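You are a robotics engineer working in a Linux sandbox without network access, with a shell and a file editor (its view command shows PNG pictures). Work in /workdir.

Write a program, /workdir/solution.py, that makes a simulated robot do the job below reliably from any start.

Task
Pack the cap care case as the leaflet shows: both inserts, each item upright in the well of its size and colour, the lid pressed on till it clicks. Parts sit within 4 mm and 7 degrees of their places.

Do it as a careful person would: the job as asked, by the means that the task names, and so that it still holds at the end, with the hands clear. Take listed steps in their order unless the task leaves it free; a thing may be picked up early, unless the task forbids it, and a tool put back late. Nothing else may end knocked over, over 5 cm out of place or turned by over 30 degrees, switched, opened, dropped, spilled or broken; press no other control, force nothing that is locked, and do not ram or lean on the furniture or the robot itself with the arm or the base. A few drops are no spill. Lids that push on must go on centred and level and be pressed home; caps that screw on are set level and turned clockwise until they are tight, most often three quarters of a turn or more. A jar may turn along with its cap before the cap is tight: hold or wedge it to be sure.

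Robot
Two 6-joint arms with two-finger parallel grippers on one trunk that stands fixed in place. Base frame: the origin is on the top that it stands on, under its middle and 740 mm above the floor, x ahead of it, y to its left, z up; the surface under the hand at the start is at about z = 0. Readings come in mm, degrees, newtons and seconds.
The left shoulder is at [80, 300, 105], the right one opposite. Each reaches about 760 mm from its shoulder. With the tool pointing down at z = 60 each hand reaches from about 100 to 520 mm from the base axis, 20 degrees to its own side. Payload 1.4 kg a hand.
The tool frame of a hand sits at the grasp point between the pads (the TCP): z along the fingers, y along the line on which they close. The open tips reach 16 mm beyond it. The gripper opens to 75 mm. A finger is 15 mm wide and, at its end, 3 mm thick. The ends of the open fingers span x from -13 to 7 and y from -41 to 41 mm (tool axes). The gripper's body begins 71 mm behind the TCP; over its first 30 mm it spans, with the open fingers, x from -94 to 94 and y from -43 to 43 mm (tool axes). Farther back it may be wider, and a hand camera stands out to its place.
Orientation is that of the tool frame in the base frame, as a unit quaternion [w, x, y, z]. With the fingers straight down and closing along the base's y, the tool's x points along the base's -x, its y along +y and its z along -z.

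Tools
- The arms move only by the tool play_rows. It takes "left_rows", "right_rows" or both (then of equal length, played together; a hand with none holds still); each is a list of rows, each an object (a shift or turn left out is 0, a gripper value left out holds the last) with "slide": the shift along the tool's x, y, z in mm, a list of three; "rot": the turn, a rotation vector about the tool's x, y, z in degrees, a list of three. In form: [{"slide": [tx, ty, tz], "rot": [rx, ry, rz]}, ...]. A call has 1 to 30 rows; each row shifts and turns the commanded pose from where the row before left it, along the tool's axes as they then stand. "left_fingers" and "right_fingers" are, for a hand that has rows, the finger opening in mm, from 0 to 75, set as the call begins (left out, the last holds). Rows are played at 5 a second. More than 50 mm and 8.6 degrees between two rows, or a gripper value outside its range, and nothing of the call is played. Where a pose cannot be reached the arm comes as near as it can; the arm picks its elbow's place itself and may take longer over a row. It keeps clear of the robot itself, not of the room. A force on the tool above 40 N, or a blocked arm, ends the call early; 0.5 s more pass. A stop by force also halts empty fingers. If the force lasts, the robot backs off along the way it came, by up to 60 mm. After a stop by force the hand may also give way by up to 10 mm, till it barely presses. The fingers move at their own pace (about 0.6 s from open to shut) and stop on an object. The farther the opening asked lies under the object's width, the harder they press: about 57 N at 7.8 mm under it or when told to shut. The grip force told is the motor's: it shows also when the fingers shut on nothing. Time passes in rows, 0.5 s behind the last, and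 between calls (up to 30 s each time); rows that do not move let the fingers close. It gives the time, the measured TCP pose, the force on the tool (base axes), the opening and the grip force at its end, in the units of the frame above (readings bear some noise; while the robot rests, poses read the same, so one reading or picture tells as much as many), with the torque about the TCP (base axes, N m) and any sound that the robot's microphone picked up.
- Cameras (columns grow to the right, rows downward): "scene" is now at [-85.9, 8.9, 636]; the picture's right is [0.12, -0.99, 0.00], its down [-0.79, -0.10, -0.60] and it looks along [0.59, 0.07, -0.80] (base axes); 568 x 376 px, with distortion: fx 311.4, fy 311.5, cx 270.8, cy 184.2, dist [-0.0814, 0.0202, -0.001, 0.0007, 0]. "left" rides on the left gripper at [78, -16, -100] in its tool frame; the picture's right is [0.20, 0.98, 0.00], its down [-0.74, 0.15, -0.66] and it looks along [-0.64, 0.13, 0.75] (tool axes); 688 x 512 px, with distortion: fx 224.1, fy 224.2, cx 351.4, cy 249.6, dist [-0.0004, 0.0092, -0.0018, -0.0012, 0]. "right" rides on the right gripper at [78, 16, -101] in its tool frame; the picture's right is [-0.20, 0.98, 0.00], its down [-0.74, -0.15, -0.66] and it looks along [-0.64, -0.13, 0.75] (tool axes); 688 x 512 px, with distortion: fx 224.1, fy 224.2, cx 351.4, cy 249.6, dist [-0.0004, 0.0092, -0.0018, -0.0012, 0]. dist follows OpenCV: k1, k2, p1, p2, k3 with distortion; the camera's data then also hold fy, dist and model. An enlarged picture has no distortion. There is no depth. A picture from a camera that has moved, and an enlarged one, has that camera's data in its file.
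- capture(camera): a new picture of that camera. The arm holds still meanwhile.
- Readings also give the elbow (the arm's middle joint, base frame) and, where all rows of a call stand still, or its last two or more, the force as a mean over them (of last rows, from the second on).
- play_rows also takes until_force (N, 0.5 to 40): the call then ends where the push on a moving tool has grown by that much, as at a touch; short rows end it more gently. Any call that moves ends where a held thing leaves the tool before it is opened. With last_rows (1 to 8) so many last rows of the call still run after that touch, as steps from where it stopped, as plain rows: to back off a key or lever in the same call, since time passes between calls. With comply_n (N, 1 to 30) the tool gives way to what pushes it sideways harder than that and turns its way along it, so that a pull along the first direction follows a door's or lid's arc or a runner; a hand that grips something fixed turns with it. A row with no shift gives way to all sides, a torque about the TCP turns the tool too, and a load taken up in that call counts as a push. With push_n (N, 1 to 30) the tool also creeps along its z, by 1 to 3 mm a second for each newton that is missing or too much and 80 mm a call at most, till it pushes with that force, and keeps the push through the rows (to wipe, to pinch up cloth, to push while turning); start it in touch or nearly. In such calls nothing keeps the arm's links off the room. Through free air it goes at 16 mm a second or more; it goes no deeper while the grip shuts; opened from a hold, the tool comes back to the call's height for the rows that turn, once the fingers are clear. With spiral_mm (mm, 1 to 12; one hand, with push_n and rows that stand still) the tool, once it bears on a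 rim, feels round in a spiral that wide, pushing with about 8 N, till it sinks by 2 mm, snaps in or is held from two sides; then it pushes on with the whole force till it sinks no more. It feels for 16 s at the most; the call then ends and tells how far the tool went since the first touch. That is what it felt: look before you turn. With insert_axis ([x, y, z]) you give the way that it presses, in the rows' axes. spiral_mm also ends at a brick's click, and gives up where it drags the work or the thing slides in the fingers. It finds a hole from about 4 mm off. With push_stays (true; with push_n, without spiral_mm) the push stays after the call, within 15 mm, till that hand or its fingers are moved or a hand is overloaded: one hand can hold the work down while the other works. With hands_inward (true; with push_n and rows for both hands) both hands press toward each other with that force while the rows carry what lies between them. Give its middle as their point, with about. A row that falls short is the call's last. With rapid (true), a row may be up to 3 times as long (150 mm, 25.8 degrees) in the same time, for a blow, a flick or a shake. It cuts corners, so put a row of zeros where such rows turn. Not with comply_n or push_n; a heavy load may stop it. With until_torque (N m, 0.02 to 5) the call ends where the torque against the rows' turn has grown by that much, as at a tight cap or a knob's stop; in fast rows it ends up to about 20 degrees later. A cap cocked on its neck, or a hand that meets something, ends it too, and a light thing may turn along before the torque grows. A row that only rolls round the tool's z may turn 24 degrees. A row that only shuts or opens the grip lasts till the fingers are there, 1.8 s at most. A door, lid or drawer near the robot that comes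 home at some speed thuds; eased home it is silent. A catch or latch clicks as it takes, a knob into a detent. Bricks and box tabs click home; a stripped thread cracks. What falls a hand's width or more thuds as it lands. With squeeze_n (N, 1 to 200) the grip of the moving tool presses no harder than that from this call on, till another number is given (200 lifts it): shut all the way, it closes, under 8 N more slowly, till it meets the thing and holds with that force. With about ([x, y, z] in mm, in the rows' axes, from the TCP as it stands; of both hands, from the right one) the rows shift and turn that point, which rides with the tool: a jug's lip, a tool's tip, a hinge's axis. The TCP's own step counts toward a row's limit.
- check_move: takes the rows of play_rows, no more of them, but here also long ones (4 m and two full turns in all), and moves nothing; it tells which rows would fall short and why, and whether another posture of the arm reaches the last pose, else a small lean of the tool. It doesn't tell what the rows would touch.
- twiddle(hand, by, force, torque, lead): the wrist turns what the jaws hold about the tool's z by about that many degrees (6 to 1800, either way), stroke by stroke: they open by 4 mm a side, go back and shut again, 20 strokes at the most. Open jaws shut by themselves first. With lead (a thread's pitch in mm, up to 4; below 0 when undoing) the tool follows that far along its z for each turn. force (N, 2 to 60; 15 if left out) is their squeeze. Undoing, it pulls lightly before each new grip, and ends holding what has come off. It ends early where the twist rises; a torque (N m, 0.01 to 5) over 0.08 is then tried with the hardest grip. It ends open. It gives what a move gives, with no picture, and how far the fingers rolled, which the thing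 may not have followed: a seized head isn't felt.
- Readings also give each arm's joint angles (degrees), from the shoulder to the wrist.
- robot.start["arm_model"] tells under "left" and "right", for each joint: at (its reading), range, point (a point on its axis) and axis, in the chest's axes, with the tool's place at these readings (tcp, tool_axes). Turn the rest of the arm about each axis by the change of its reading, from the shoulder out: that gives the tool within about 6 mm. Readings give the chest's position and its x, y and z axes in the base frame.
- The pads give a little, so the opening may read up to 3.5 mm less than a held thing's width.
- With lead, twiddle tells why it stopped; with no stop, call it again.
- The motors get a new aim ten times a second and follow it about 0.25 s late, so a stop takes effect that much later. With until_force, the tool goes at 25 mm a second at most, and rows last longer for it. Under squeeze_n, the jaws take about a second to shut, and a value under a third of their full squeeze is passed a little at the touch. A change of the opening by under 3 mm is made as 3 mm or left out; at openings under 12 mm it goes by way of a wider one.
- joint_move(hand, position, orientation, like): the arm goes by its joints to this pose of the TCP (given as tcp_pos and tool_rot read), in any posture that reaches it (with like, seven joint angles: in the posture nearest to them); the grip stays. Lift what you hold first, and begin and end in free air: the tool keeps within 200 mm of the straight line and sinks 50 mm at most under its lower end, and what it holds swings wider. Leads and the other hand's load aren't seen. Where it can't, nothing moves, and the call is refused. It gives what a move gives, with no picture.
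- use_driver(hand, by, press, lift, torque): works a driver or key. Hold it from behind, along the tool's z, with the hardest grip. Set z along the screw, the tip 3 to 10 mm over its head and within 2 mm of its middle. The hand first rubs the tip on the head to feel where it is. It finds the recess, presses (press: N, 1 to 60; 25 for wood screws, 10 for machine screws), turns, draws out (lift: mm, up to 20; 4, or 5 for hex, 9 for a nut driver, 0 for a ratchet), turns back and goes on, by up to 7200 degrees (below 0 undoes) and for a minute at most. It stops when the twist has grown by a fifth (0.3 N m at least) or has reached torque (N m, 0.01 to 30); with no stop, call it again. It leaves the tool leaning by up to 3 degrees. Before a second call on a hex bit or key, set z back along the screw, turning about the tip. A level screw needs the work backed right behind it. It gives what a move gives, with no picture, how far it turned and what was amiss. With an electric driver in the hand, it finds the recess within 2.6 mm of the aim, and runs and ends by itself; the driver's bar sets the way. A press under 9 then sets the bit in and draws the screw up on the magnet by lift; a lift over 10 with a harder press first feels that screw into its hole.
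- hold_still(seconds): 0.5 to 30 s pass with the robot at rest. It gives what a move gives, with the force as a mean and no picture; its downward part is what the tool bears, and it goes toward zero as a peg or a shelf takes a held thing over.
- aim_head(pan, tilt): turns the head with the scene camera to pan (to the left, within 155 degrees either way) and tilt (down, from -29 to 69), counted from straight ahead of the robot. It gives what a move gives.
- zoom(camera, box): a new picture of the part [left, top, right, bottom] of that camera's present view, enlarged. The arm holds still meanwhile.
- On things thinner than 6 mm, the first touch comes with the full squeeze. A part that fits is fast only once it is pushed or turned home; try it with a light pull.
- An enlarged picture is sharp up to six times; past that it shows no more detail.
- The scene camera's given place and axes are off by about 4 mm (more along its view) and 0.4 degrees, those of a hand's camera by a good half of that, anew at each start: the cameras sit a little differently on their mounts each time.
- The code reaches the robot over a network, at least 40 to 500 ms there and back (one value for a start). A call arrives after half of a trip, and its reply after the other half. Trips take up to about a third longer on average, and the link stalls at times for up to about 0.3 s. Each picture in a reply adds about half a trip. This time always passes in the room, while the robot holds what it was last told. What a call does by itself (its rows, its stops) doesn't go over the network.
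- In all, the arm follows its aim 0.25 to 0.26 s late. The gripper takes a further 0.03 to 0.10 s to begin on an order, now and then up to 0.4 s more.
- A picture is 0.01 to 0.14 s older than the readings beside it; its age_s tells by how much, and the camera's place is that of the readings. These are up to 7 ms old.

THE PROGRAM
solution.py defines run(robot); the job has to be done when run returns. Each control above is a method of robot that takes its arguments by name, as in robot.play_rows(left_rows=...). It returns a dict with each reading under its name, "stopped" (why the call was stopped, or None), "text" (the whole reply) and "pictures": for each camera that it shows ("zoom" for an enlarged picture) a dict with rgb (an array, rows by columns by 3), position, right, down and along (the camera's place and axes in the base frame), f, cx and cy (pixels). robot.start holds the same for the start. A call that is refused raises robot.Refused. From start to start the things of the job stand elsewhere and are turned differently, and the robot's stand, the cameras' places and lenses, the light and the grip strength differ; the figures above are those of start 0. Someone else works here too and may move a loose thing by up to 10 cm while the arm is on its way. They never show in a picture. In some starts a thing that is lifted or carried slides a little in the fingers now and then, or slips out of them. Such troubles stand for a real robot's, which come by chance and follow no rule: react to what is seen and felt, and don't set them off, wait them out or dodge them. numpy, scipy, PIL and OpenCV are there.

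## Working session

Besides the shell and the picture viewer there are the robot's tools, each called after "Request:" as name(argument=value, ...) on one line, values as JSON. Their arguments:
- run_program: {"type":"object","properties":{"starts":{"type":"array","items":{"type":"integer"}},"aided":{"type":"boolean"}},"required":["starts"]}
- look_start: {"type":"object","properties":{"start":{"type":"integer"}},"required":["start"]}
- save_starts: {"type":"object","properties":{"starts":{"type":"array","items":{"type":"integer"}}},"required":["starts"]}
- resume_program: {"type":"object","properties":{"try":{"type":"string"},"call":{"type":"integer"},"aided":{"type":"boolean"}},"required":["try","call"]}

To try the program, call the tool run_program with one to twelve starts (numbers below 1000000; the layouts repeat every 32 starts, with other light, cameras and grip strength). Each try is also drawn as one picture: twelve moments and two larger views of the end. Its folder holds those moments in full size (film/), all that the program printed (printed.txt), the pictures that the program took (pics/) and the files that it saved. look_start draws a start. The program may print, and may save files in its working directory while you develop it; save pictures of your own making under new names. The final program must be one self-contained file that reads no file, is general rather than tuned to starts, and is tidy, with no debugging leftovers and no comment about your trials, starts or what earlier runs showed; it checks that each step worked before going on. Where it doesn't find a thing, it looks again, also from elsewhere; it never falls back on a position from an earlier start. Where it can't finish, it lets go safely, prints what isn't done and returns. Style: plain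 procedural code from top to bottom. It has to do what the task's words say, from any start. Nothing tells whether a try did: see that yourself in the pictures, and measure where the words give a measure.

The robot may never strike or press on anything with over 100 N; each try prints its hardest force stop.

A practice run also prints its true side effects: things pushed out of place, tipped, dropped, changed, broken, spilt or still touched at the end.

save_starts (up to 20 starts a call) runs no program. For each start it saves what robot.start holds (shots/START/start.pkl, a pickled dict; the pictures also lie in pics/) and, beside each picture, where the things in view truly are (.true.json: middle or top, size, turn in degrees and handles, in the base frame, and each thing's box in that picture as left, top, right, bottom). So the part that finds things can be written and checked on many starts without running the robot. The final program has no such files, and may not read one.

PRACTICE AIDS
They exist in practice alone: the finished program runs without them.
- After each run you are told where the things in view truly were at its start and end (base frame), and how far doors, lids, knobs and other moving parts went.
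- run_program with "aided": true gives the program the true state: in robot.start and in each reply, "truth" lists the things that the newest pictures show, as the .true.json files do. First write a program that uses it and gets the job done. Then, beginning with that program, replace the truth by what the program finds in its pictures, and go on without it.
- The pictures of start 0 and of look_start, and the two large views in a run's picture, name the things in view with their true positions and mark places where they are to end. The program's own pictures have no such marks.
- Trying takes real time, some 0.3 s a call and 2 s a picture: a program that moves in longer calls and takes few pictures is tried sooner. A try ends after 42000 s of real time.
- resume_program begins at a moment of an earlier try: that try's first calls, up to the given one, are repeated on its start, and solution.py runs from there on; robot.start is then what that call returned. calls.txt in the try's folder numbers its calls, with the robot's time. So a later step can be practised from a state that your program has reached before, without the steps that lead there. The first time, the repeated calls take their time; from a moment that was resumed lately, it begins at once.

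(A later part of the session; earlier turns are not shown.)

```bash
cd /workdir; cat src/40_vision.py src/50_find.py
```

```text
# ---------------------------------------------------------------- matching a thing to a picture


def pixels(view, points):
    """Where points, given in the camera's axes, appear in the picture."""
    depth = np.maximum(points[..., 2], 1.0)
    x, y = np.clip(points[..., 0] / depth, -2.5, 2.5), np.clip(points[..., 1] / depth, -2.5, 2.5)
    if 'dist' in view:
        k1, k2, p1, p2 = view['dist'][:4]
        r2 = x * x + y * y
        swell = 1 + k1 * r2 + k2 * r2 * r2
        x, y = x * swell + 2 * p1 * x * y + p2 * (r2 + 2 * x * x), y * swell + p1 * (r2 + 2 * y * y) + 2 * p2 * x * y
    return np.stack([view['cx'] + view['f'] * x, view['cy'] + view.get('fy', view['f']) * y], -1)


def probe(image, places):
    """The image's values at places between its pixels."""
    count = places.size // 2
    flat = np.zeros((count // 256 + 1, 256, 2), np.float32)
    flat.reshape(-1, 2)[:count] = places.reshape(-1, 2)
    values = cv2.remap(image, flat, None, cv2.INTER_LINEAR).reshape((-1,) + image.shape[2:])
    return values[:count].reshape(places.shape[:-1] + image.shape[2:])


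def blurred(view, blur):
    """The picture's tones (log of the colour, balanced on the table's wood), smoothed by so many pixels."""
    if blur not in view['tones']:
        view['tones'][blur] = np.log(cv2.GaussianBlur(view['image'], (0, 0), blur) + 20)
    return view['tones'][blur]


def hidden(points, eye, solids, shrink=0.4):
    """Whether the line of sight to each point passes through one of the solids."""
    out = np.zeros(len(points), bool)
    for planes in solids:
        start = points @ planes[:, :3].T - planes[:, 3] + shrink
        slope = (eye - points) @ planes[:, :3].T
        cross = -start / np.where(np.abs(slope) < 1e-9, 1e-9, slope)
        enter = np.where(slope <= -1e-9, cross, 0).max(1, initial=0)
        leave = np.where(slope > -1e-9, cross, 1).min(1, initial=1)
        out |= enter < leave
    return out


def features(view, shape, seen, blockers):
    """The edge points and colour spots of a shape that show when its pose in the camera's axes is seen."""
    back = inverse(seen)
    eye, table = back[:3, 3], shape['edges']
    core, along, across, face, other, contrast = (table[:, i:i + 3] for i in range(0, 18, 3))
    sight = unit(eye - core)
    first, second = (face * sight).sum(1), (other * sight).sum(1)
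    outline = (first > 0) != (second > 0)
    sideways = unit(np.cross(along, sight))
    sideways *= np.sign((sideways * across).sum(1))[:, None]
    across = np.where(outline[:, None], sideways, across)
    flat = (face * other).sum(1) > 0.9
    weight = np.where(outline, 1.0, table[:, 19]) * (np.maximum(first, second) > np.where(flat, 0.25, 0.0))
    rows = [np.c_[core + across * table[:, 18:19], along, across, contrast, weight, outline]]
    for radius, heights in shape['flanks']:
        swing = np.degrees(np.arccos(min(1.0, radius / max(norm(eye[:2]), 1e-6))))
        for sign in (-1, 1):
            normal = spin(2, sign * swing) @ unit(eye * [1, 1, 0])
            rest = np.tile([*UP, *normal, 0, 0, 0, 1, 1], (len(heights), 1))
            rows.append(np.c_[radius * normal + heights[:, None] * UP, rest])
    edges = np.vstack(rows)
    edges = np.c_[edges, np.arange(len(edges))][edges[:, 12] > 0]
    spots = shape['spots']
    spots = spots[(unit(eye - spots[:, :3]) * spots[:, 3:6]).sum(1) > 0.3]
    solids = [moved_planes(back, planes) for planes in blockers]
    found, total = [], 0
    for table in (edges, spots):
        table = table[~hidden(table[:, :3], eye, shape['solids'][shape['clear']:], shape['shrink'])]
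        total = total or max(len(table), 1)
        points = carry(seen, table[:, :3])
        free = (probe(view['free'], pixels(view, points)) > 0.99) & (points[:, 2] > 20)
        found.append(table[free & ~hidden(table[:, :3], eye, solids, -0.5)])
    edges, spots = found
    places = pixels(view, carry(seen, edges[:, :3]))
    run = pixels(view, carry(seen, edges[:, :3] + 0.1 * edges[:, 3:6])) - places
    normals = unit(run[:, ::-1] * [1, -1])
    away = pixels(view, carry(seen, edges[:, :3] + 0.1 * edges[:, 6:9])) - places
    normals *= np.sign((normals * away).sum(1))[:, None]
    return dict(points=edges[:, :3], across=edges[:, 6:9], contrast=edges[:, 9:12], weight=edges[:, 12],
                outline=edges[:, 13], index=edges[:, 14].astype(int), places=places, normals=normals, spots=spots, share=len(edges) / total)


def likeness(tones, wanted, side=False):
    """From 0 to 1: how well tones fit the wanted ones, allowing for shade and gloss."""
    gap = tones - wanted
    light = gap.mean(-1)
    gap = gap - light[..., None]
    hue = wanted - wanted.mean(-1, keepdims=True)
    strength = norm(hue)
    fade = (gap * unit(hue)).sum(-1)
    off = np.maximum((gap * gap).sum(-1) - fade ** 2, 0)
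    miss = (off / (0.085 + 0.1 * strength) ** 2 + (fade / (0.11 + 0.28 * strength)) ** 2
            + (light / (0.4 + 0.12 * side)) ** 2)
    return np.exp(-0.5 * miss)


def strength_of(change, contrast):
    """How strongly a change of tone looks like the edge: along its contrast where that is known."""
    return np.where(norm(contrast) > 0, (change * contrast).sum(-1), norm(change))


def match(view, marks, poses, blur):
    """A smooth score for each of many poses."""
    tones = blurred(view, blur)
    pick = slice(None, None, 1 + len(marks['points']) // 160)
    places = pixels(view, carry(poses, marks['points'][pick]))
    step = 1.2 * blur * marks['normals'][pick]
    change = strength_of(probe(tones, places + step) - probe(tones, places - step), marks['contrast'][pick])
    weight = marks['weight'][pick] * (probe(view['free'], places) > 0.99)
    score = (change / (np.abs(change) + 0.15) * weight).sum(1) / marks['weight'][pick].sum()
    return score + 0.5 * colour_fit(view, marks, poses, blur)


def colour_fit(view, marks, poses, blur):
    spots = marks['spots'][::1 + len(marks['spots']) // 80]
    if not len(spots):
        return 0.0
    tones = probe(blurred(view, min(blur, 1.4)), pixels(view, carry(poses, spots[:, :3])))
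    return likeness(tones, spots[:, 6:], spots[:, 5] < 0.5).mean(-1)


def find_edges(view, marks, reach):
    """For each edge point: how far along its normal the picture's edge lies, and how sure that is."""
    offsets = np.arange(-reach - 1.0, reach + 1.01, 0.5)
    line = marks['places'][:, None] + offsets[:, None] * marks['normals'][:, None]
    side = marks['normals'][:, None, ::-1] * [1, -1]
    profile = sum(probe(view['smooth'], line + k * side) for k in (-1, 0, 1)) / 3
    change = (profile[:, 2:] - profile[:, :-2]) / (profile.mean(1, keepdims=True) + 20)
    strength = strength_of(change, marks['contrast'][:, None])
    offsets = offsets[1:-1]
    peak = (strength[:, 1:-1] >= strength[:, :-2]) & (strength[:, 1:-1] > strength[:, 2:])
    best = np.argmax(strength[:, 1:-1] * peak * np.exp(-(offsets[1:-1] / reach) ** 2), 1) + 1
    rows = np.arange(len(best))
    before, top, after = strength[rows, best - 1], strength[rows, best], strength[rows, best + 1]
    good = peak[rows, best - 1] & (top > 0.012)
    shift = offsets[best] + good * 0.25 * (before - after) / np.minimum(before - 2 * top + after, -1e-9)
    return shift, good * top ** 2 / (top ** 2 + 0.035 ** 2)


def slopes(view, marks, seen):
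    """How each edge point moves along its normal with a step of the pose, or as the outline swells."""
    shifted = np.concatenate([carry(seen @ nudge(0.01 * np.eye(6)), marks['points']),
                              carry(seen, marks['points'] + 0.01 * marks['across'] * marks['outline'][:, None])[None]])
    return ((pixels(view, shifted) - marks['places']) * marks['normals']).sum(-1).T / 0.01


def locate(view, name, guess, spread, blockers=()):
    """Fit a thing's pose in the camera's axes, from a guess whose steps have the covariance spread.

    Gives the pose, the information matrix of the picture alone and a quality from 0 to 1, or None.
    """
    shape, seen = SHAPES[name], guess
    marks = features(view, shape, seen, blockers)
    if len(marks['points']) < 12:
        return None
    root = np.linalg.cholesky(spread + 1e-8 * np.eye(6))
    doubt = np.percentile(norm(slopes(view, marks, seen)[:, :6] @ root), 80)
    random = np.random.default_rng(0)
    steps, width = np.zeros((1, 6)), 1.2
    while doubt * width > 1.0:
        count = 900 if len(steps) == 1 and doubt > 5 else 240
        steps = np.vstack([steps, steps[np.arange(count) % len(steps)] + width * random.normal(size=(count, 6))])
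        blur = 2.8 if doubt * width > 8 else 1.4 if doubt * width > 2.5 else 0.8
        score = match(view, marks, guess @ nudge(steps @ root.T), blur) - 0.002 * (steps ** 2).sum(1)
        steps, width = steps[np.argsort(-score)[:5]], width * 0.45
        seen = guess @ nudge(root @ steps[0])
    prior = np.zeros((7, 7))
    prior[:6, :6] = np.linalg.inv(spread + 1e-8 * np.eye(6))
    prior[6, 6] = 1 / (0.08 + 0.2 * seen[2, 3] / view['f']) ** 2
    for reach in (4.0, 3.0, 2.0, 2.0):
        marks = features(view, shape, seen, blockers)
        if len(marks['points']) < 12:
            return None
        shift, sure = find_edges(view, marks, reach)
        slope = slopes(view, marks, seen)
        so_far, step = np.append(step_of(inverse(guess) @ seen), 0), np.zeros(7)
        for tight in (reach, reach / 2, reach / 2.5, reach / 2.5):
            miss = shift - slope @ step
            weight = sure * marks['weight'] / (1 + (miss / tight) ** 2) ** 2
            weight = weight / (0.4 ** 2 * (1 + weight.sum() / 40))
            information = slope.T @ (slope * weight[:, None])
            step = np.linalg.solve(information + prior, slope.T @ (weight * shift) - prior @ so_far)
        evidence, start = slope.T @ (weight * shift), seen
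        seen = seen @ nudge(step[:6])
    swell = information[:6, 6] / (information[6, 6] + prior[6, 6])
    met = sure * np.exp(-0.5 * (miss / (0.7 + 0.15 * view['f'] / seen[2, 3])) ** 2)
    spans = [np.linalg.det(marks['normals'].T @ (marks['normals'] * (marks['weight'] * part)[:, None])) for part in (met, 1)]
    support = np.sqrt(max(spans[0], 0) / (spans[1] + 1))
    colour = float(colour_fit(view, marks, seen, 0.8))
    return dict(seen=seen, start=start, information=information[:6, :6] - np.outer(swell, information[6, :6]),
                evidence=evidence[:6] - swell * evidence[6], support=support, colour=colour, share=marks['share'],
                quality=support * colour ** 0.5, marks=marks, miss=miss, shift=shift, weight=weight, slope=slope)


# ---------------------------------------------------------------- finding things


def tones_at(job, view, points, blur=1.4):
    """The tones that a view shows at points of the base frame, and whether they lie in it."""
    places, inside = shown(job, view, points)
    return probe(blurred(view, blur), places), inside


def taken(job, name, points, margin=5):
    """Whether points of the table lie under some other thing."""
    out = np.zeros(len(points), bool)
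    for other in set(job.frames) - {name, 'leaflet', 'pen rack'}:
        shape, local = SHAPES[other], np.abs(carry(inverse(where(job, other)), points))
        out |= (local[:, 0] < shape['a'] + margin) & (local[:, 1] < (shape['b'] or shape['a']) + margin)
    return out


def colour_score(job, view, name, poses, step):
    """How well a view shows a thing's colours at each of these poses, and other colours round its top."""
    shape = SHAPES[name]
    height, a, b, colour = shape['patch']
    spots = shape['spots'][::1 + len(shape['spots']) // 45]
    tones, inside = tones_at(job, view, carry(poses, spots[:, :3]))
    eye = carry(inverse(poses), [camera_of(job, view)[0][:3, 3]])
    facing = inside & ((unit(eye - spots[:, :3]) * spots[:, 3:6]).sum(-1) > 0.3)
    score = (likeness(tones, spots[:, 6:], spots[:, 5] < 0.5) * facing).sum(1) / (facing.sum(1) + 2)
    for grow, sign in ((-1, 0.5), (1.5, -0.7)):
        points = contour(a + grow * step, b and b + grow * step, (a + b) / 5)[0] + height * UP
        tones, inside = tones_at(job, view, carry(poses, points))
        score += sign * (likeness(tones, tone(colour)) * inside).sum(1) / (inside.sum(1) + 2)
    return score


def prospects(job, view, name, rest, centre, radius):
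    """The likeliest poses, with their scores, of a thing that rests so: one for each blob of its colour."""
    shape = SHAPES[name]
    height, a, b, colour = shape['patch']
    size, level = min(a, b or a), (height + rest[2, 3]) * UP
    step = float(np.clip(size / 5, 3, 7))
    grid = table_grid(step, centre, radius)
    tones, inside = tones_at(job, view, grid + level)
    like = likeness(tones, tone(colour)) * inside
    blob = cv2.GaussianBlur(like, (0, 0), 0.45 * size / step) - 0.7 * cv2.GaussianBlur(like, (0, 0), 1.6 * max(a, b) / step)
    cells = grid.reshape(-1, 3)[np.argsort(-blob.ravel())[:min(4000, (blob > 0.05).sum())]]
    solids = view['arms'] + job.walls + solids_of(job, set(job.frames) - {name, 'case lid'})
    cells = cells[~hidden(cells + level, camera_of(job, view)[0][:3, 3], solids, 3) & ~taken(job, name, cells)]
    yaws = np.arange(-12, 13, 4) if name == 'leaflet' else np.arange(0, shape['period'] or 1, np.clip(500 / max(a, b), 6, 20))
    found = []
    while len(cells) and len(found) < (3 if name in BAYS else 10):
        distance = norm(cells - cells[0])
        near = cells[distance < 5.5 * step]
        poses = (standing(near[:, :1], near[:, 1:2], yaws) @ rest).reshape(-1, 4, 4)
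        score = colour_score(job, view, name, poses, step)
        found.append((score.max(), poses[np.argmax(score)], view, rest))
        cells = cells[distance >= max(5.5 * step, size)]
    return found


def find(job, views, name, rests=(np.eye(4),), centre=None, radius=None):
    """The sightings of a thing in some views, best first, as (quality, pose in the base frame, view)."""
    shape, found = SHAPES[name], []
    options = [option for view in views for rest in rests for option in prospects(job, view, name, rest, centre, radius)]
    for score, frame, view, rest in sorted(options, key=lambda option: -option[0])[:8]:
        for turn in (0, 180) if name in BAYS else (0,):
            guess = frame @ standing(0, 0, turn)
            believe(job, name, guess, doubt_of(guess, 2 + shape['extent'] / 25, 4 if shape['extent'] > 60 else 10 * bool(shape['period'])))
            fit = measure(job, view, name)
            if fit:
                camera = camera_of(job, view)[0]
                seen = camera @ fit['seen'] @ inverse(rest)
                sight = seen[:3, 3] - camera[:3, 3]
                x, y, _ = seen[:3, 3] - sight * seen[2, 3] / min(sight[2], -1)
                found.append((fit['quality'] * min(1, 0.4 + fit['share']), standing(x, y, yaw_of(seen)) @ rest, view, score, fit))
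            del job.frames[name]
        if found and max(sight[0] for sight in found) > 0.7:
            break
    return sorted(found, key=lambda sight: -sight[0])


def wood_map(job, views, grid):
    """For points of the table: above zero where the views show wood, below where they show something else."""
    points = grid.reshape(-1, 3)
    score, count = np.zeros(len(points)), np.zeros(len(points))
    for view in views:
        places, bare = bare_points(job, view, points)
        tones = probe(blurred(view, 1.4), places[bare])
        warmth = tones[:, 0] - tones[:, 2]
        score[bare] += np.clip(np.minimum(warmth - 0.39, 0.17 - np.abs(tones[:, 0] - tones[:, 1] - 0.38 * warmth)) / 0.08, -1, 1)
        count[bare] += 1
    return (score / np.maximum(count, 1)).reshape(grid.shape[:-1])


def find_walls(job, views):
    """The walls stand where the table's wood ends, ahead and to either side."""
    job.walls, grid = [], table_grid(5, np.zeros(3), 1000)[200:]
    score, xs, ys = wood_map(job, views, grid), grid[:, 0, 0], grid[0, :, 1]
    score[taken(job, None, grid.reshape(-1, 3), -5).reshape(score.shape)] = 1
    across = score[xs < 600].sum(0)
    right, left = ys[::-1][np.argmax(np.cumsum(across[::-1]))], ys[np.argmax(np.cumsum(across))]
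    back = xs[np.argmax(np.cumsum(score[:, (ys > right) & (ys < left)].sum(1)))]
    job.walls = [box_planes((back, -1500, -50), (1500, 1500, 1000)), box_planes((-500, -1500, -50), (1500, right, 1000)),
                 box_planes((-500, left, -50), (1500, 1500, 1000))]


def label_side(job, views):
    """Above zero if the case's label is on the side taken for its front, below if on the other, zero if not seen."""
    frame, best, verdict = where(job, 'care case'), 2.0, 0.0
    solids = solids_of(job, set(job.frames) - {'care case'})
    xs = np.r_[np.linspace(-48, 48, 25), np.linspace(-140, -70, 12), np.linspace(70, 140, 12)]
    for view, side in itertools.product(views, (1, -1)):
        eye = camera_of(job, view)[0][:3, 3]
        points = carry(frame, [(x, -side * 98.5, z) for z in (6, 9, 12) for x in xs])
        places, inside = shown(job, view, points)
        inside &= ~hidden(points, eye, solids + view['arms'] + solids_of(job, ['care case']), 0)
        light = probe(blurred(view, 0.8), places)[:, 0]
        label = np.abs(np.tile(xs, 3)) < 60
        along, up = unit(places[24] - places[0]), places[2 * len(xs) + 12] - places[12]
        height = 2 * abs(along[0] * up[1] - along[1] * up[0])
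        if min((inside & label).sum(), (inside & ~label).sum()) > 20 and height > best:
            best, verdict = height, side * (np.percentile(light[inside & label], 75) - np.percentile(light[inside & ~label], 75) - 0.4)
    return verdict


def settle(job, name, frame):
    """Believe that a thing rests on the table about where it was seen."""
    believe(job, name, frame, doubt_of(frame, 5, 3))


def observe(job, view, names, least=0.5):
    """Refine what is believed of these things from a view; gives those that it confirmed."""
    confirmed = []
    for name in names:
        fit = measure(job, view, name) if in_sight(job, view, name) else None
        if fit and fit['quality'] > least and fit['share'] > 0.3:
            learn(job, view, name, fit, doubt_of(where(job, name), 2, 2))
            confirmed.append(name)
    return confirmed


def in_sight(job, view, name):
    return name in job.frames and shown(job, view, carry(where(job, name), [SHAPES[name]['middle']]))[1][0]
```

```bash
cd /workdir; cat src/45_belief.py src/55_clear.py
```

```text
# ---------------------------------------------------------------- where everything is
#
# One Kalman filter holds the errors of the cameras' seats, of the arms' readings and of each thing's pose.
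# An arm has: offsets of six joints, sag of four, the seat of its base, play at the tool, the seat of its camera.

PLAY = np.array([0.9, 0.9, 0.7, 0.18, 0.18, 0.18])
ARM_DOUBT = np.r_[1.5, 2, 2, 2.5, 2.5, 2.5, 0.15, 0.15, 0.5, 0.5, 4, 4, 3, 0.3, 0.3, 0.5, PLAY, 1.5, 1.5, 2, 0.2, 0.2, 0.2]
SCENE_DOUBT = np.array([3, 3, 5, 0.35, 0.35, 0.35])
HEAD, HEAD_CAMERA = np.array([-160.0, 0.0, 694.0]), pose([91, 0, 25], [[0, 0, 1], [-1, 0, 0], [0, -1, 0]])
SIZES = {'scene': 6, 'left': 28, 'right': 28, **{name: 6 for name in SHAPES}}
SLOTS = {name: slice(end - SIZES[name], end) for name, end in zip(SIZES, itertools.accumulate(SIZES.values()))}
STATES = sum(SIZES.values())


def picture_pose(picture):
    axes = np.array([picture['right'], picture['down'], picture['along']], float).T
    return pose(picture['position'], Rotation.from_matrix(axes).as_matrix())


def new_job(robot):
    """All that the program keeps: readings, commands, and what it believes about the table."""
    start = robot.start
    doubt = np.r_[SCENE_DOUBT, ARM_DOUBT, ARM_DOUBT, np.zeros(6 * len(SHAPES))]
    job = SimpleNamespace(robot=robot, reply=start, errors=np.zeros(STATES), cov=np.diag(doubt ** 2), frames={}, parents={},
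                          lenses=start['pictures'], aims={}, joints={}, mounts={}, gains={}, openings={}, walls=[], packed=[])
    for hand in HANDS:
        job.aims[hand] = tool_read(start, hand)
        job.joints[hand] = joints_of(hand, job.aims[hand])
        job.mounts[hand] = inverse(job.aims[hand]) @ picture_pose(start['pictures'][hand])
        job.openings[hand] = start[hand + '_opening']
    return job


def base_seat(hand, errors):
    return pose(arm_base(hand)) @ nudge(errors[..., 10:16]) @ pose(-arm_base(hand))


def true_links(job, hand, joints, errors=None):
    """Where the links and the tool truly are when the joints read so."""
    errors = job.errors[SLOTS[hand]] if errors is None else errors
    bent = joints + errors[..., :6]
    bent[..., 1:5] += errors[..., 6:10] * gravity(hand, joints)
    seat = base_seat(hand, errors)
    frames = [seat @ frame for frame in links(hand, bent)]
    return frames[:-1] + [frames[-1] @ nudge(errors[..., 16:22])]


def true_tool(job, hand):
    return true_links(job, hand, job.joints[hand])[-1]


def joints_for(job, hand, tools):
    """What the joints have to read for the tool truly to stand at these poses."""
    errors = job.errors[SLOTS[hand]]
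    bent = joints_of(hand, inverse(base_seat(hand, errors)) @ tools @ inverse(nudge(errors[16:22])))
    joints = bent - errors[:6]
    joints[..., 1:5] -= errors[6:10] * gravity(hand, joints)
    return joints


def whereabouts(job, name):
    """The pose of a thing or of a hand's camera, and how it steps in its own axes with each error."""
    if name is None:
        return np.eye(4), np.zeros((6, STATES))
    errors = job.errors[SLOTS[name]]
    if name in HANDS:
        trials = errors + 0.01 * np.eye(29, 28, -1)
        frames = true_links(job, name, job.joints[name], trials)[-1] @ job.mounts[name] @ nudge(trials[:, 22:])
        slope = np.zeros((6, STATES))
        slope[:, SLOTS[name]] = step_of(inverse(frames[0]) @ frames[1:]).T / 0.01
        return frames[0], slope
    parent, slope = whereabouts(job, job.parents[name])
    frame = job.frames[name] @ nudge(errors)
    slope = adjoint(inverse(frame)) @ slope
    slope[:, SLOTS[name]] += np.eye(6)
    return parent @ frame, slope


def where(job, name):
    if name is None:
        return np.eye(4)
    if name in HANDS:
        return true_tool(job, name) @ job.mounts[name] @ nudge(job.errors[SLOTS[name]][22:])
    return where(job, job.parents[name]) @ job.frames[name] @ nudge(job.errors[SLOTS[name]])


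def camera_of(job, view):
    if view['camera'] in HANDS:
        return whereabouts(job, view['camera'])
    slope = np.zeros((6, STATES))
    slope[:, SLOTS['scene']] = np.eye(6)
    return view['pose'] @ nudge(job.errors[SLOTS['scene']]), slope


def sighting(job, view, name):
    """A thing's expected pose in the camera's axes, and how that steps with each error."""
    (camera, camera_slope), (frame, slope) = camera_of(job, view), whereabouts(job, name)
    seen = inverse(camera) @ frame
    return seen, slope - adjoint(inverse(seen)) @ camera_slope


def doubt_of(frame, shift, turn, height=0.15, lean=0.05):
    """The covariance, in a thing's own axes, of shifts and turns on the table and of small ones off it."""
    both = np.kron(np.eye(2), frame[:3, :3])
    return both.T @ np.diag([shift, shift, height, lean, lean, turn]) ** 2 @ both


def believe(job, name, frame, spread, parent=None):
    """Start afresh on a thing: its pose in the base frame, how doubtful that is, and what it rides on."""
    slot = SLOTS[name]
    job.frames[name], job.parents[name] = inverse(where(job, parent)) @ frame, parent
    job.errors[slot] = job.cov[slot, :] = job.cov[:, slot] = 0
    job.cov[slot, slot] = spread


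def hand_over(job, name, parent):
    """Let a thing ride on another parent from now on; all that is known of it stays."""
    (frame, slope), (base, base_slope) = whereabouts(job, name), whereabouts(job, parent)
    local, change = inverse(base) @ frame, np.eye(STATES)
    change[SLOTS[name]] = slope - adjoint(inverse(local)) @ base_slope
    job.cov = change @ job.cov @ change.T
    job.frames[name], job.parents[name], job.errors[SLOTS[name]] = local, parent, 0


def loosen(job, name, spread):
    job.cov[SLOTS[name], SLOTS[name]] += spread


def insist(job, slope, miss, doubt):
    """Take into the filter that some measures, which step so with the errors, are greater by so much."""
    gain = job.cov @ slope.T @ np.linalg.inv(slope @ job.cov @ slope.T + np.diag(np.square(doubt)))
    job.errors = job.errors + gain @ miss
    job.cov = job.cov - gain @ slope @ job.cov


def turn_round(job, name):
    """Give a thing's own axes half a turn; all that is known of it stays."""
    slot, half = SLOTS[name], standing(0, 0, 180)
    signs = np.ones(STATES)
    signs[slot] = (-1, -1, 1, -1, -1, 1)
    job.frames[name] = job.frames[name] @ half
    job.errors, job.cov = job.errors * signs, job.cov * np.outer(signs, signs)


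def note_joints(job, hand, tool):
    """Take a new reading; the farther the arm went, the less of its play is still known."""
    joints = joints_of(hand, tool)
    keep = np.exp(-np.abs(joints - job.joints[hand]).sum() / 6)
    play = np.arange(STATES)[SLOTS[hand]][16:22]
    job.joints[hand] = joints
    job.errors[play] *= keep
    job.cov[play, :] *= keep
    job.cov[:, play] *= keep
    job.cov[play, play] += (1 - keep ** 2) * PLAY ** 2


def arm_solids(job, hand, lens=True):
    frames = true_links(job, hand, job.joints[hand])
    parts = hand_solids(job.openings[hand]) + lens * [box_planes((64, -34, -126), (102, 34, -88))]
    return [moved_planes(frames[link], box) for link, box in LINK_BOXES] + [moved_planes(frames[-1], part) for part in parts]


def blockers_of(job, view, name, seen):
    """The solids, in the camera's axes, that may hide a part of a thing seen so."""
    back = inverse(camera_of(job, view)[0])
    if 'robot' not in view:
        view['robot'] = [moved_planes(back, planes) for planes in view['arms']]
    solids = list(view['robot'])
    middle = carry(seen, [SHAPES[name]['middle']])[0]
    for other in job.frames:
        if other == name or other == 'case lid':
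            continue
        frame, shape = back @ where(job, other), SHAPES[other]
        centre = carry(frame, [shape['middle']])[0]
        nearest = middle * np.clip(centre @ middle / (middle @ middle), 0, 1)
        if norm(centre - nearest) < shape['extent'] + SHAPES[name]['extent']:
            solids += [moved_planes(frame, planes) for planes in shape['solids']]
    return solids


def measure(job, view, name, loose=0.0):
    """Fit a thing to a picture near where it is expected; loose is the covariance of a chance displacement."""
    guess, slope = sighting(job, view, name)
    spread = slope @ job.cov @ slope.T + loose + np.diag([0.3, 0.3, 0.3, 0.1, 0.1, 0.1]) ** 2
    return locate(view, name, guess, spread, blockers_of(job, view, name, guess))


def learn(job, view, name, fit, loose=0.0):
    """Take a fit into the filter. Where it contradicts the filter, the thing is taken to have been displaced."""
    turn = np.degrees(0.15 / SHAPES[name]['extent'])
    floor = np.linalg.inv(np.eye(6) + fit['information'] @ np.diag([0.12, 0.12, 0.12, turn, turn, turn]) ** 2)
    information, evidence = floor @ fit['information'], floor @ fit['evidence']
    guess, slope = sighting(job, view, name)
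    gap = step_of(inverse(guess) @ fit['seen'])
    surprise = gap @ np.linalg.solve(np.eye(6) + information @ slope @ job.cov @ slope.T, information @ gap)
    if surprise > 22:
        loosen(job, name, loose)
    before = job.errors.copy()
    for _ in range(2):
        guess, slope = sighting(job, view, name)
        gain = job.cov @ slope.T @ np.linalg.inv(np.eye(6) + information @ slope @ job.cov @ slope.T)
        miss = step_of(inverse(guess) @ fit['start']) + slope @ (job.errors - before)
        job.errors = before + gain @ (evidence + information @ miss)
    job.cov -= gain @ information @ slope @ job.cov
    job.cov = (job.cov + job.cov.T) / 2
    return surprise


def table_grid(step, centre=None, radius=None):
    """Points on the table within the robot's reach, or round a centre."""
    low, high = ((-50, -900), (740, 900)) if centre is None else (centre[:2] - radius, centre[:2] + radius)
    x, y = np.meshgrid(np.arange(low[0], high[0], step), np.arange(low[1], high[1], step), indexing='ij')
    return np.stack([x, y, 0 * x], -1)


def solids_of(job, names):
    return [moved_planes(where(job, name), planes) for name in names for planes in SHAPES[name]['solids']]


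def shown(job, view, points):
    """Where points of the base frame appear in a view, and whether they lie within it."""
    local = carry(inverse(camera_of(job, view)[0]), points)
    places = pixels(view, local)
    return places, (probe(view['free'], places) > 0.99) & (local[..., 2] > 20)


def bare_points(job, view, points):
    """Which of these points of the table a view shows with nothing known in the way, and where."""
    places, inside = shown(job, view, points)
    solids = view['arms'] + job.walls + solids_of(job, job.frames)
    if 'care case' in job.frames:
        solids.append(moved_planes(where(job, 'care case'), box_planes((-153, -98, 0), (153, 98, 18))))
    inside[inside] = ~hidden(points[inside] + UP, camera_of(job, view)[0][:3, 3], solids, -4)
    return places, inside


def wood_gains(job, view):
    """The factors, pixel by pixel, that bring the table's wood to its standard colour; the last ones where none shows."""
    points = table_grid(11).reshape(-1, 3)
    points = points[(points[:, 0] > 0) & (np.abs(points[:, 1]) < 830)]
    places, bare = bare_points(job, view, points)
    tones = np.log(probe(view['rgb'], places[bare]) + 5.0)
    warmth = tones[:, 0] - tones[:, 2]
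    wood = (warmth > 0.25) & (warmth < 1.2) & (np.abs(tones[:, 0] - tones[:, 1] - 0.38 * warmth) < 0.15)
    if wood.sum() < 40:
        return job.gains.get(view['camera'], 1.0)
    wood &= np.abs(warmth - np.percentile(warmth[wood], 70)) < 0.15
    usual = np.median(tones[wood], 0)
    job.gains[view['camera']] = np.array(COLOURS['wood']) / (np.exp(usual) - 5)
    rows, columns = view['rgb'].shape[:2]
    cells = np.stack(np.meshgrid(np.linspace(0, columns, 16), np.linspace(0, rows, 12)), -1)
    reach = 55 * view['f'] / norm(points[bare][wood] - view['pose'][:3, 3])
    weights = np.exp(-0.5 * (norm(cells[:, :, None] - places[bare][wood]) / reach) ** 2)
    shade = weights @ np.clip((tones[wood] - usual).mean(1), -0.7, 0.4) / (weights.sum(-1) + 1)
    return job.gains[view['camera']] * cv2.resize(np.exp(-0.8 * shade), (columns, rows))[..., None]


def view_of(job, camera, picture):
    """A picture made ready for matching."""
    view = {key: picture[key] for key in ('f', 'fy', 'cx', 'cy', 'dist', 'rgb') if key in picture}
    view.update(camera=camera, pose=picture_pose(picture), tones={})
    if camera in HANDS:
        note_joints(job, camera, view['pose'] @ inverse(job.mounts[camera]))
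    view['free'] = np.pad(np.ones(np.subtract(picture['rgb'].shape[:2], 6), np.float32), 3)
    view['arms'] = arm_solids(job, 'left', camera != 'left') + arm_solids(job, 'right', camera != 'right') + STAND
    view['image'] = (picture['rgb'] * wood_gains(job, view)).astype(np.float32)
    view['smooth'] = cv2.GaussianBlur(view['image'], (0, 0), 0.7)
    return view


def look_all(job, camera):
    return view_of(job, camera, job.robot.capture(camera=camera)['pictures'][camera])


def enlarge(job, camera, place, power):
    """A view of the camera's picture round a place in it, enlarged so many times."""
    size = np.array(job.lenses[camera]['rgb'].shape[1::-1], float)
    half = size / 2 / np.clip(power, 1.02, 6)
    middle = np.clip(place, half, size - half)
    reply = job.robot.zoom(camera=camera, box=[*(middle - half).tolist(), *(middle + half).tolist()])
    return view_of(job, camera, reply['pictures']['zoom'])


def look(job, camera, point, radius):
    """A view that shows so many mm round a point; the head turns to it."""
    lens = job.lenses[camera]
    if camera in HANDS:
        frame = where(job, camera)
    else:
        toward = point - HEAD
        pan = np.degrees(np.arctan2(toward[1], toward[0]))
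        tilt = min(68.0, np.degrees(np.arctan2(-toward[2], norm(toward[:2]))) + 2)
        job.robot.aim_head(pan=float(pan), tilt=float(tilt))
        frame = pose(HEAD, spin(2, pan) @ spin(1, tilt)) @ HEAD_CAMERA
    local = carry(inverse(frame), [point])[0]
    return enlarge(job, camera, pixels(lens, local), len(lens['rgb']) / 2 * local[2] / (lens['f'] * radius))


# ---------------------------------------------------------------- keeping clear

PARK = np.array([0.0, -35, 80, 20, 90, 0])
CRUISE = np.array([0.0, -10, 80, 78, 90, 0])
WIDE_BERTH = 22.0


def other_hand(hand):
    return 'left' if hand == 'right' else 'right'


def bounded(planes):
    """A solid with the middle and the half sizes of a box round it."""
    centre = np.linalg.lstsq(planes[:, :3], planes[:, 3], rcond=None)[0]
    reach = planes[:, 3] - planes[:, :3] @ centre
    return planes, centre, np.minimum(0.5 * reach @ np.abs(planes[:, :3]), 1.75 * reach.max())


def obstacles(job, hand, without=()):
    """All that a hand has to keep clear of, with the other arm parked."""
    other = other_hand(hand)
    frames = links(other, PARK)
    solids = [moved_planes(frames[link], box) for link, box in LINK_BOXES]
    solids += STAND + job.walls + solids_of(job, set(job.frames) - set(without))
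    return [bounded(planes) for planes in solids]


def gaps_of(points, radii, solids, enough=40.0):
    """For each set of balls: the narrowest gap between them and the solids, up to what is enough."""
    flat, sizes = points.reshape(-1, 3), np.broadcast_to(radii, points.shape[:-1]).ravel()
    gaps = np.full(len(flat), enough)
    if len(flat):
        low, high = flat.min(0) - sizes.max() - enough, flat.max(0) + sizes.max() + enough
        for planes, centre, half in solids:
            if (centre + half > low).all() and (centre - half < high).all():
                near = np.flatnonzero(flat[:, 2] - sizes < centre[2] + half[2] + enough)
                for axis in (1, 0):
                    near = near[np.abs(flat[near, axis] - centre[axis]) - sizes[near] < half[axis] + enough]
                gaps[near] = np.minimum(gaps[near], (planes[:, :3] @ flat[near].T - planes[:, 3:]).max(0) - sizes[near])
    return gaps.reshape(points.shape[:-1]).min(-1)


def clearance(job, hand, joints, balls, solids):
    """The narrowest gap round an arm, and round the balls that ride with its tool, for many sets of joint angles."""
    frames = true_links(job, hand, joints)
    groups = [(frames[-1], balls)] + list(zip(frames, LINK_BALLS))
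    points = np.concatenate([carry(frame, group[:, :3]) for frame, group in groups], -2)
    radii = np.concatenate([group[:, 3] for _, group in groups])
    gaps = np.minimum(gaps_of(points, radii, solids), (points[..., 2] - radii).min(-1))
    for link, box in LINK_BOXES[:3]:
        local = carry(inverse(frames[link]) @ frames[-1], balls[:, :3])
        gaps = np.minimum(gaps, gaps_of(local, balls[:, 3], [bounded(box)], 50.0) - 10)
    return gaps


def body_balls(name):
    """A thing's outside as balls in its own axes."""
    shape = SHAPES[name]
    if name in ITEMS:
        ring = contour(shape['a'], shape['b'], 8)[0]
        points = np.vstack([ring + z * UP for z in np.linspace(0, shape['height'], 7)] + [np.zeros((1, 3))])
        return np.c_[points, np.zeros(len(points))]
    a, b, top = (72, 92, INSERT_TOP) if name in BAYS else (153, 97.5, LID_TOP)
    points = [contour(a, b, 9)[0] + z * UP for z in np.linspace(0, top, 2 + int(top / 30))]
    points.append([(x, y, z) for x in (-a, a) for y in (-b, b) for z in (0, top)])
    points.append([(x, y, 0 if name in BAYS else top - 2) for x in np.arange(12 - a, a, 12) for y in np.arange(12 - b, b, 12)][::1 if name in BAYS else 5])
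    points = np.vstack(points)
    return np.c_[points, np.zeros(len(points))]


def loaded_balls(hand, opening, name, grip):
    """The hand and a thing that it holds with the tool posed so in the thing's axes."""
    body = body_balls(name)
    return np.vstack([hand_balls(hand, opening), np.c_[carry(inverse(grip), body[:, :3]), body[:, 3]]])


def workable(hand, joints):
    """Degrees to spare in the joints; none where the wrist would come back over the arm's base."""
    wrist = carry(inverse(links(hand, joints)[0]) @ links(hand, joints)[4], np.zeros((1, 3)))[..., 0, 0]
    return np.minimum(slack(joints), wrist - 50)


def route(job, hand, start, goal, balls, solids):
    """Joint angles to pass on a free way from start to goal, the goal included; None if none is found."""
    random = np.random.default_rng(len(job.packed))
    ends = np.array([start, goal])
    marks = np.array([[0, 0, 0], [84, 0, -107], [-95, 0, -70], [0, 60, 0]])
    end_gaps, end_places = clearance(job, hand, ends, balls, solids), tool_of(hand, ends)[:, :3, 3]

    def passable(joints, berth):
        away = norm(tool_of(hand, joints)[:, None, :3, 3] - end_places)
        wanted = np.minimum(berth, (np.minimum(end_gaps, 0.8 * end_gaps) - 0.5 + berth / 120 * away).min(1))
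        return (clearance(job, hand, joints, balls, solids) >= wanted) & (workable(hand, joints) > min(2, workable(hand, ends).min() - 1))

    for berth, count in ((WIDE_BERTH, 30), (WIDE_BERTH / 2, 120), (WIDE_BERTH / 4, 300)):
        nodes = [ends]
        for end in ends:
            tool = tool_of(hand, end)
            nodes.append(joints_of(hand, pose(np.outer((20, 40, 70, 100), UP)) @ tool))
            nodes.append(joints_of(hand, tool @ pose(np.outer((-25, -50, -90), UP))))
            high = np.r_[end[0], CRUISE[1:5], end[5]]
            nodes.append(np.linspace(end, high, 5)[1:])
            toward = end + (high - end) * random.uniform(0, 1, (count, 1)) ** 2
            nodes.append(toward + random.normal(size=(count, 6)) * [14, 14, 16, 22, 14, 25] * random.uniform(0.1, 1.2, (count, 1)))
        between = np.linspace(start, goal, count)
        between[:, 1:5] += (CRUISE + random.normal(size=(count, 6)) * 14 - between)[:, 1:5] * random.uniform(0.3, 1.2, (count, 1))
        nodes = np.vstack(nodes + [between])
        nodes = nodes[(np.arange(len(nodes)) < 2) | passable(nodes, berth)]
        places = carry(tool_of(hand, nodes), marks)
        lengths = np.maximum(norm(places[:, None] - places).max(-1), 2.5 * np.abs(nodes[:, None] - nodes).max(-1))
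        costs, tried = lengths + 40, set()
        while len(tried) < 5 * count:
            before = dijkstra(costs, indices=0, return_predecessors=True)[1]
            if before[1] < 0:
                break
            way = [1]
            while way[0]:
                way.insert(0, before[way[0]])
            for i, j in zip(way, way[1:]):
                if (i, j) not in tried:
                    tried.add((i, j))
                    line = np.linspace(nodes[i], nodes[j], int(lengths[i, j] / max(berth / 2, 7)) + 3)[1:-1]
                    if not (passable(line[::4], berth).all() and passable(line, berth).all()):
                        costs[i, j] = costs[j, i] = 0
                        break
            else:
                return nodes[way[1:]]
    return None
```

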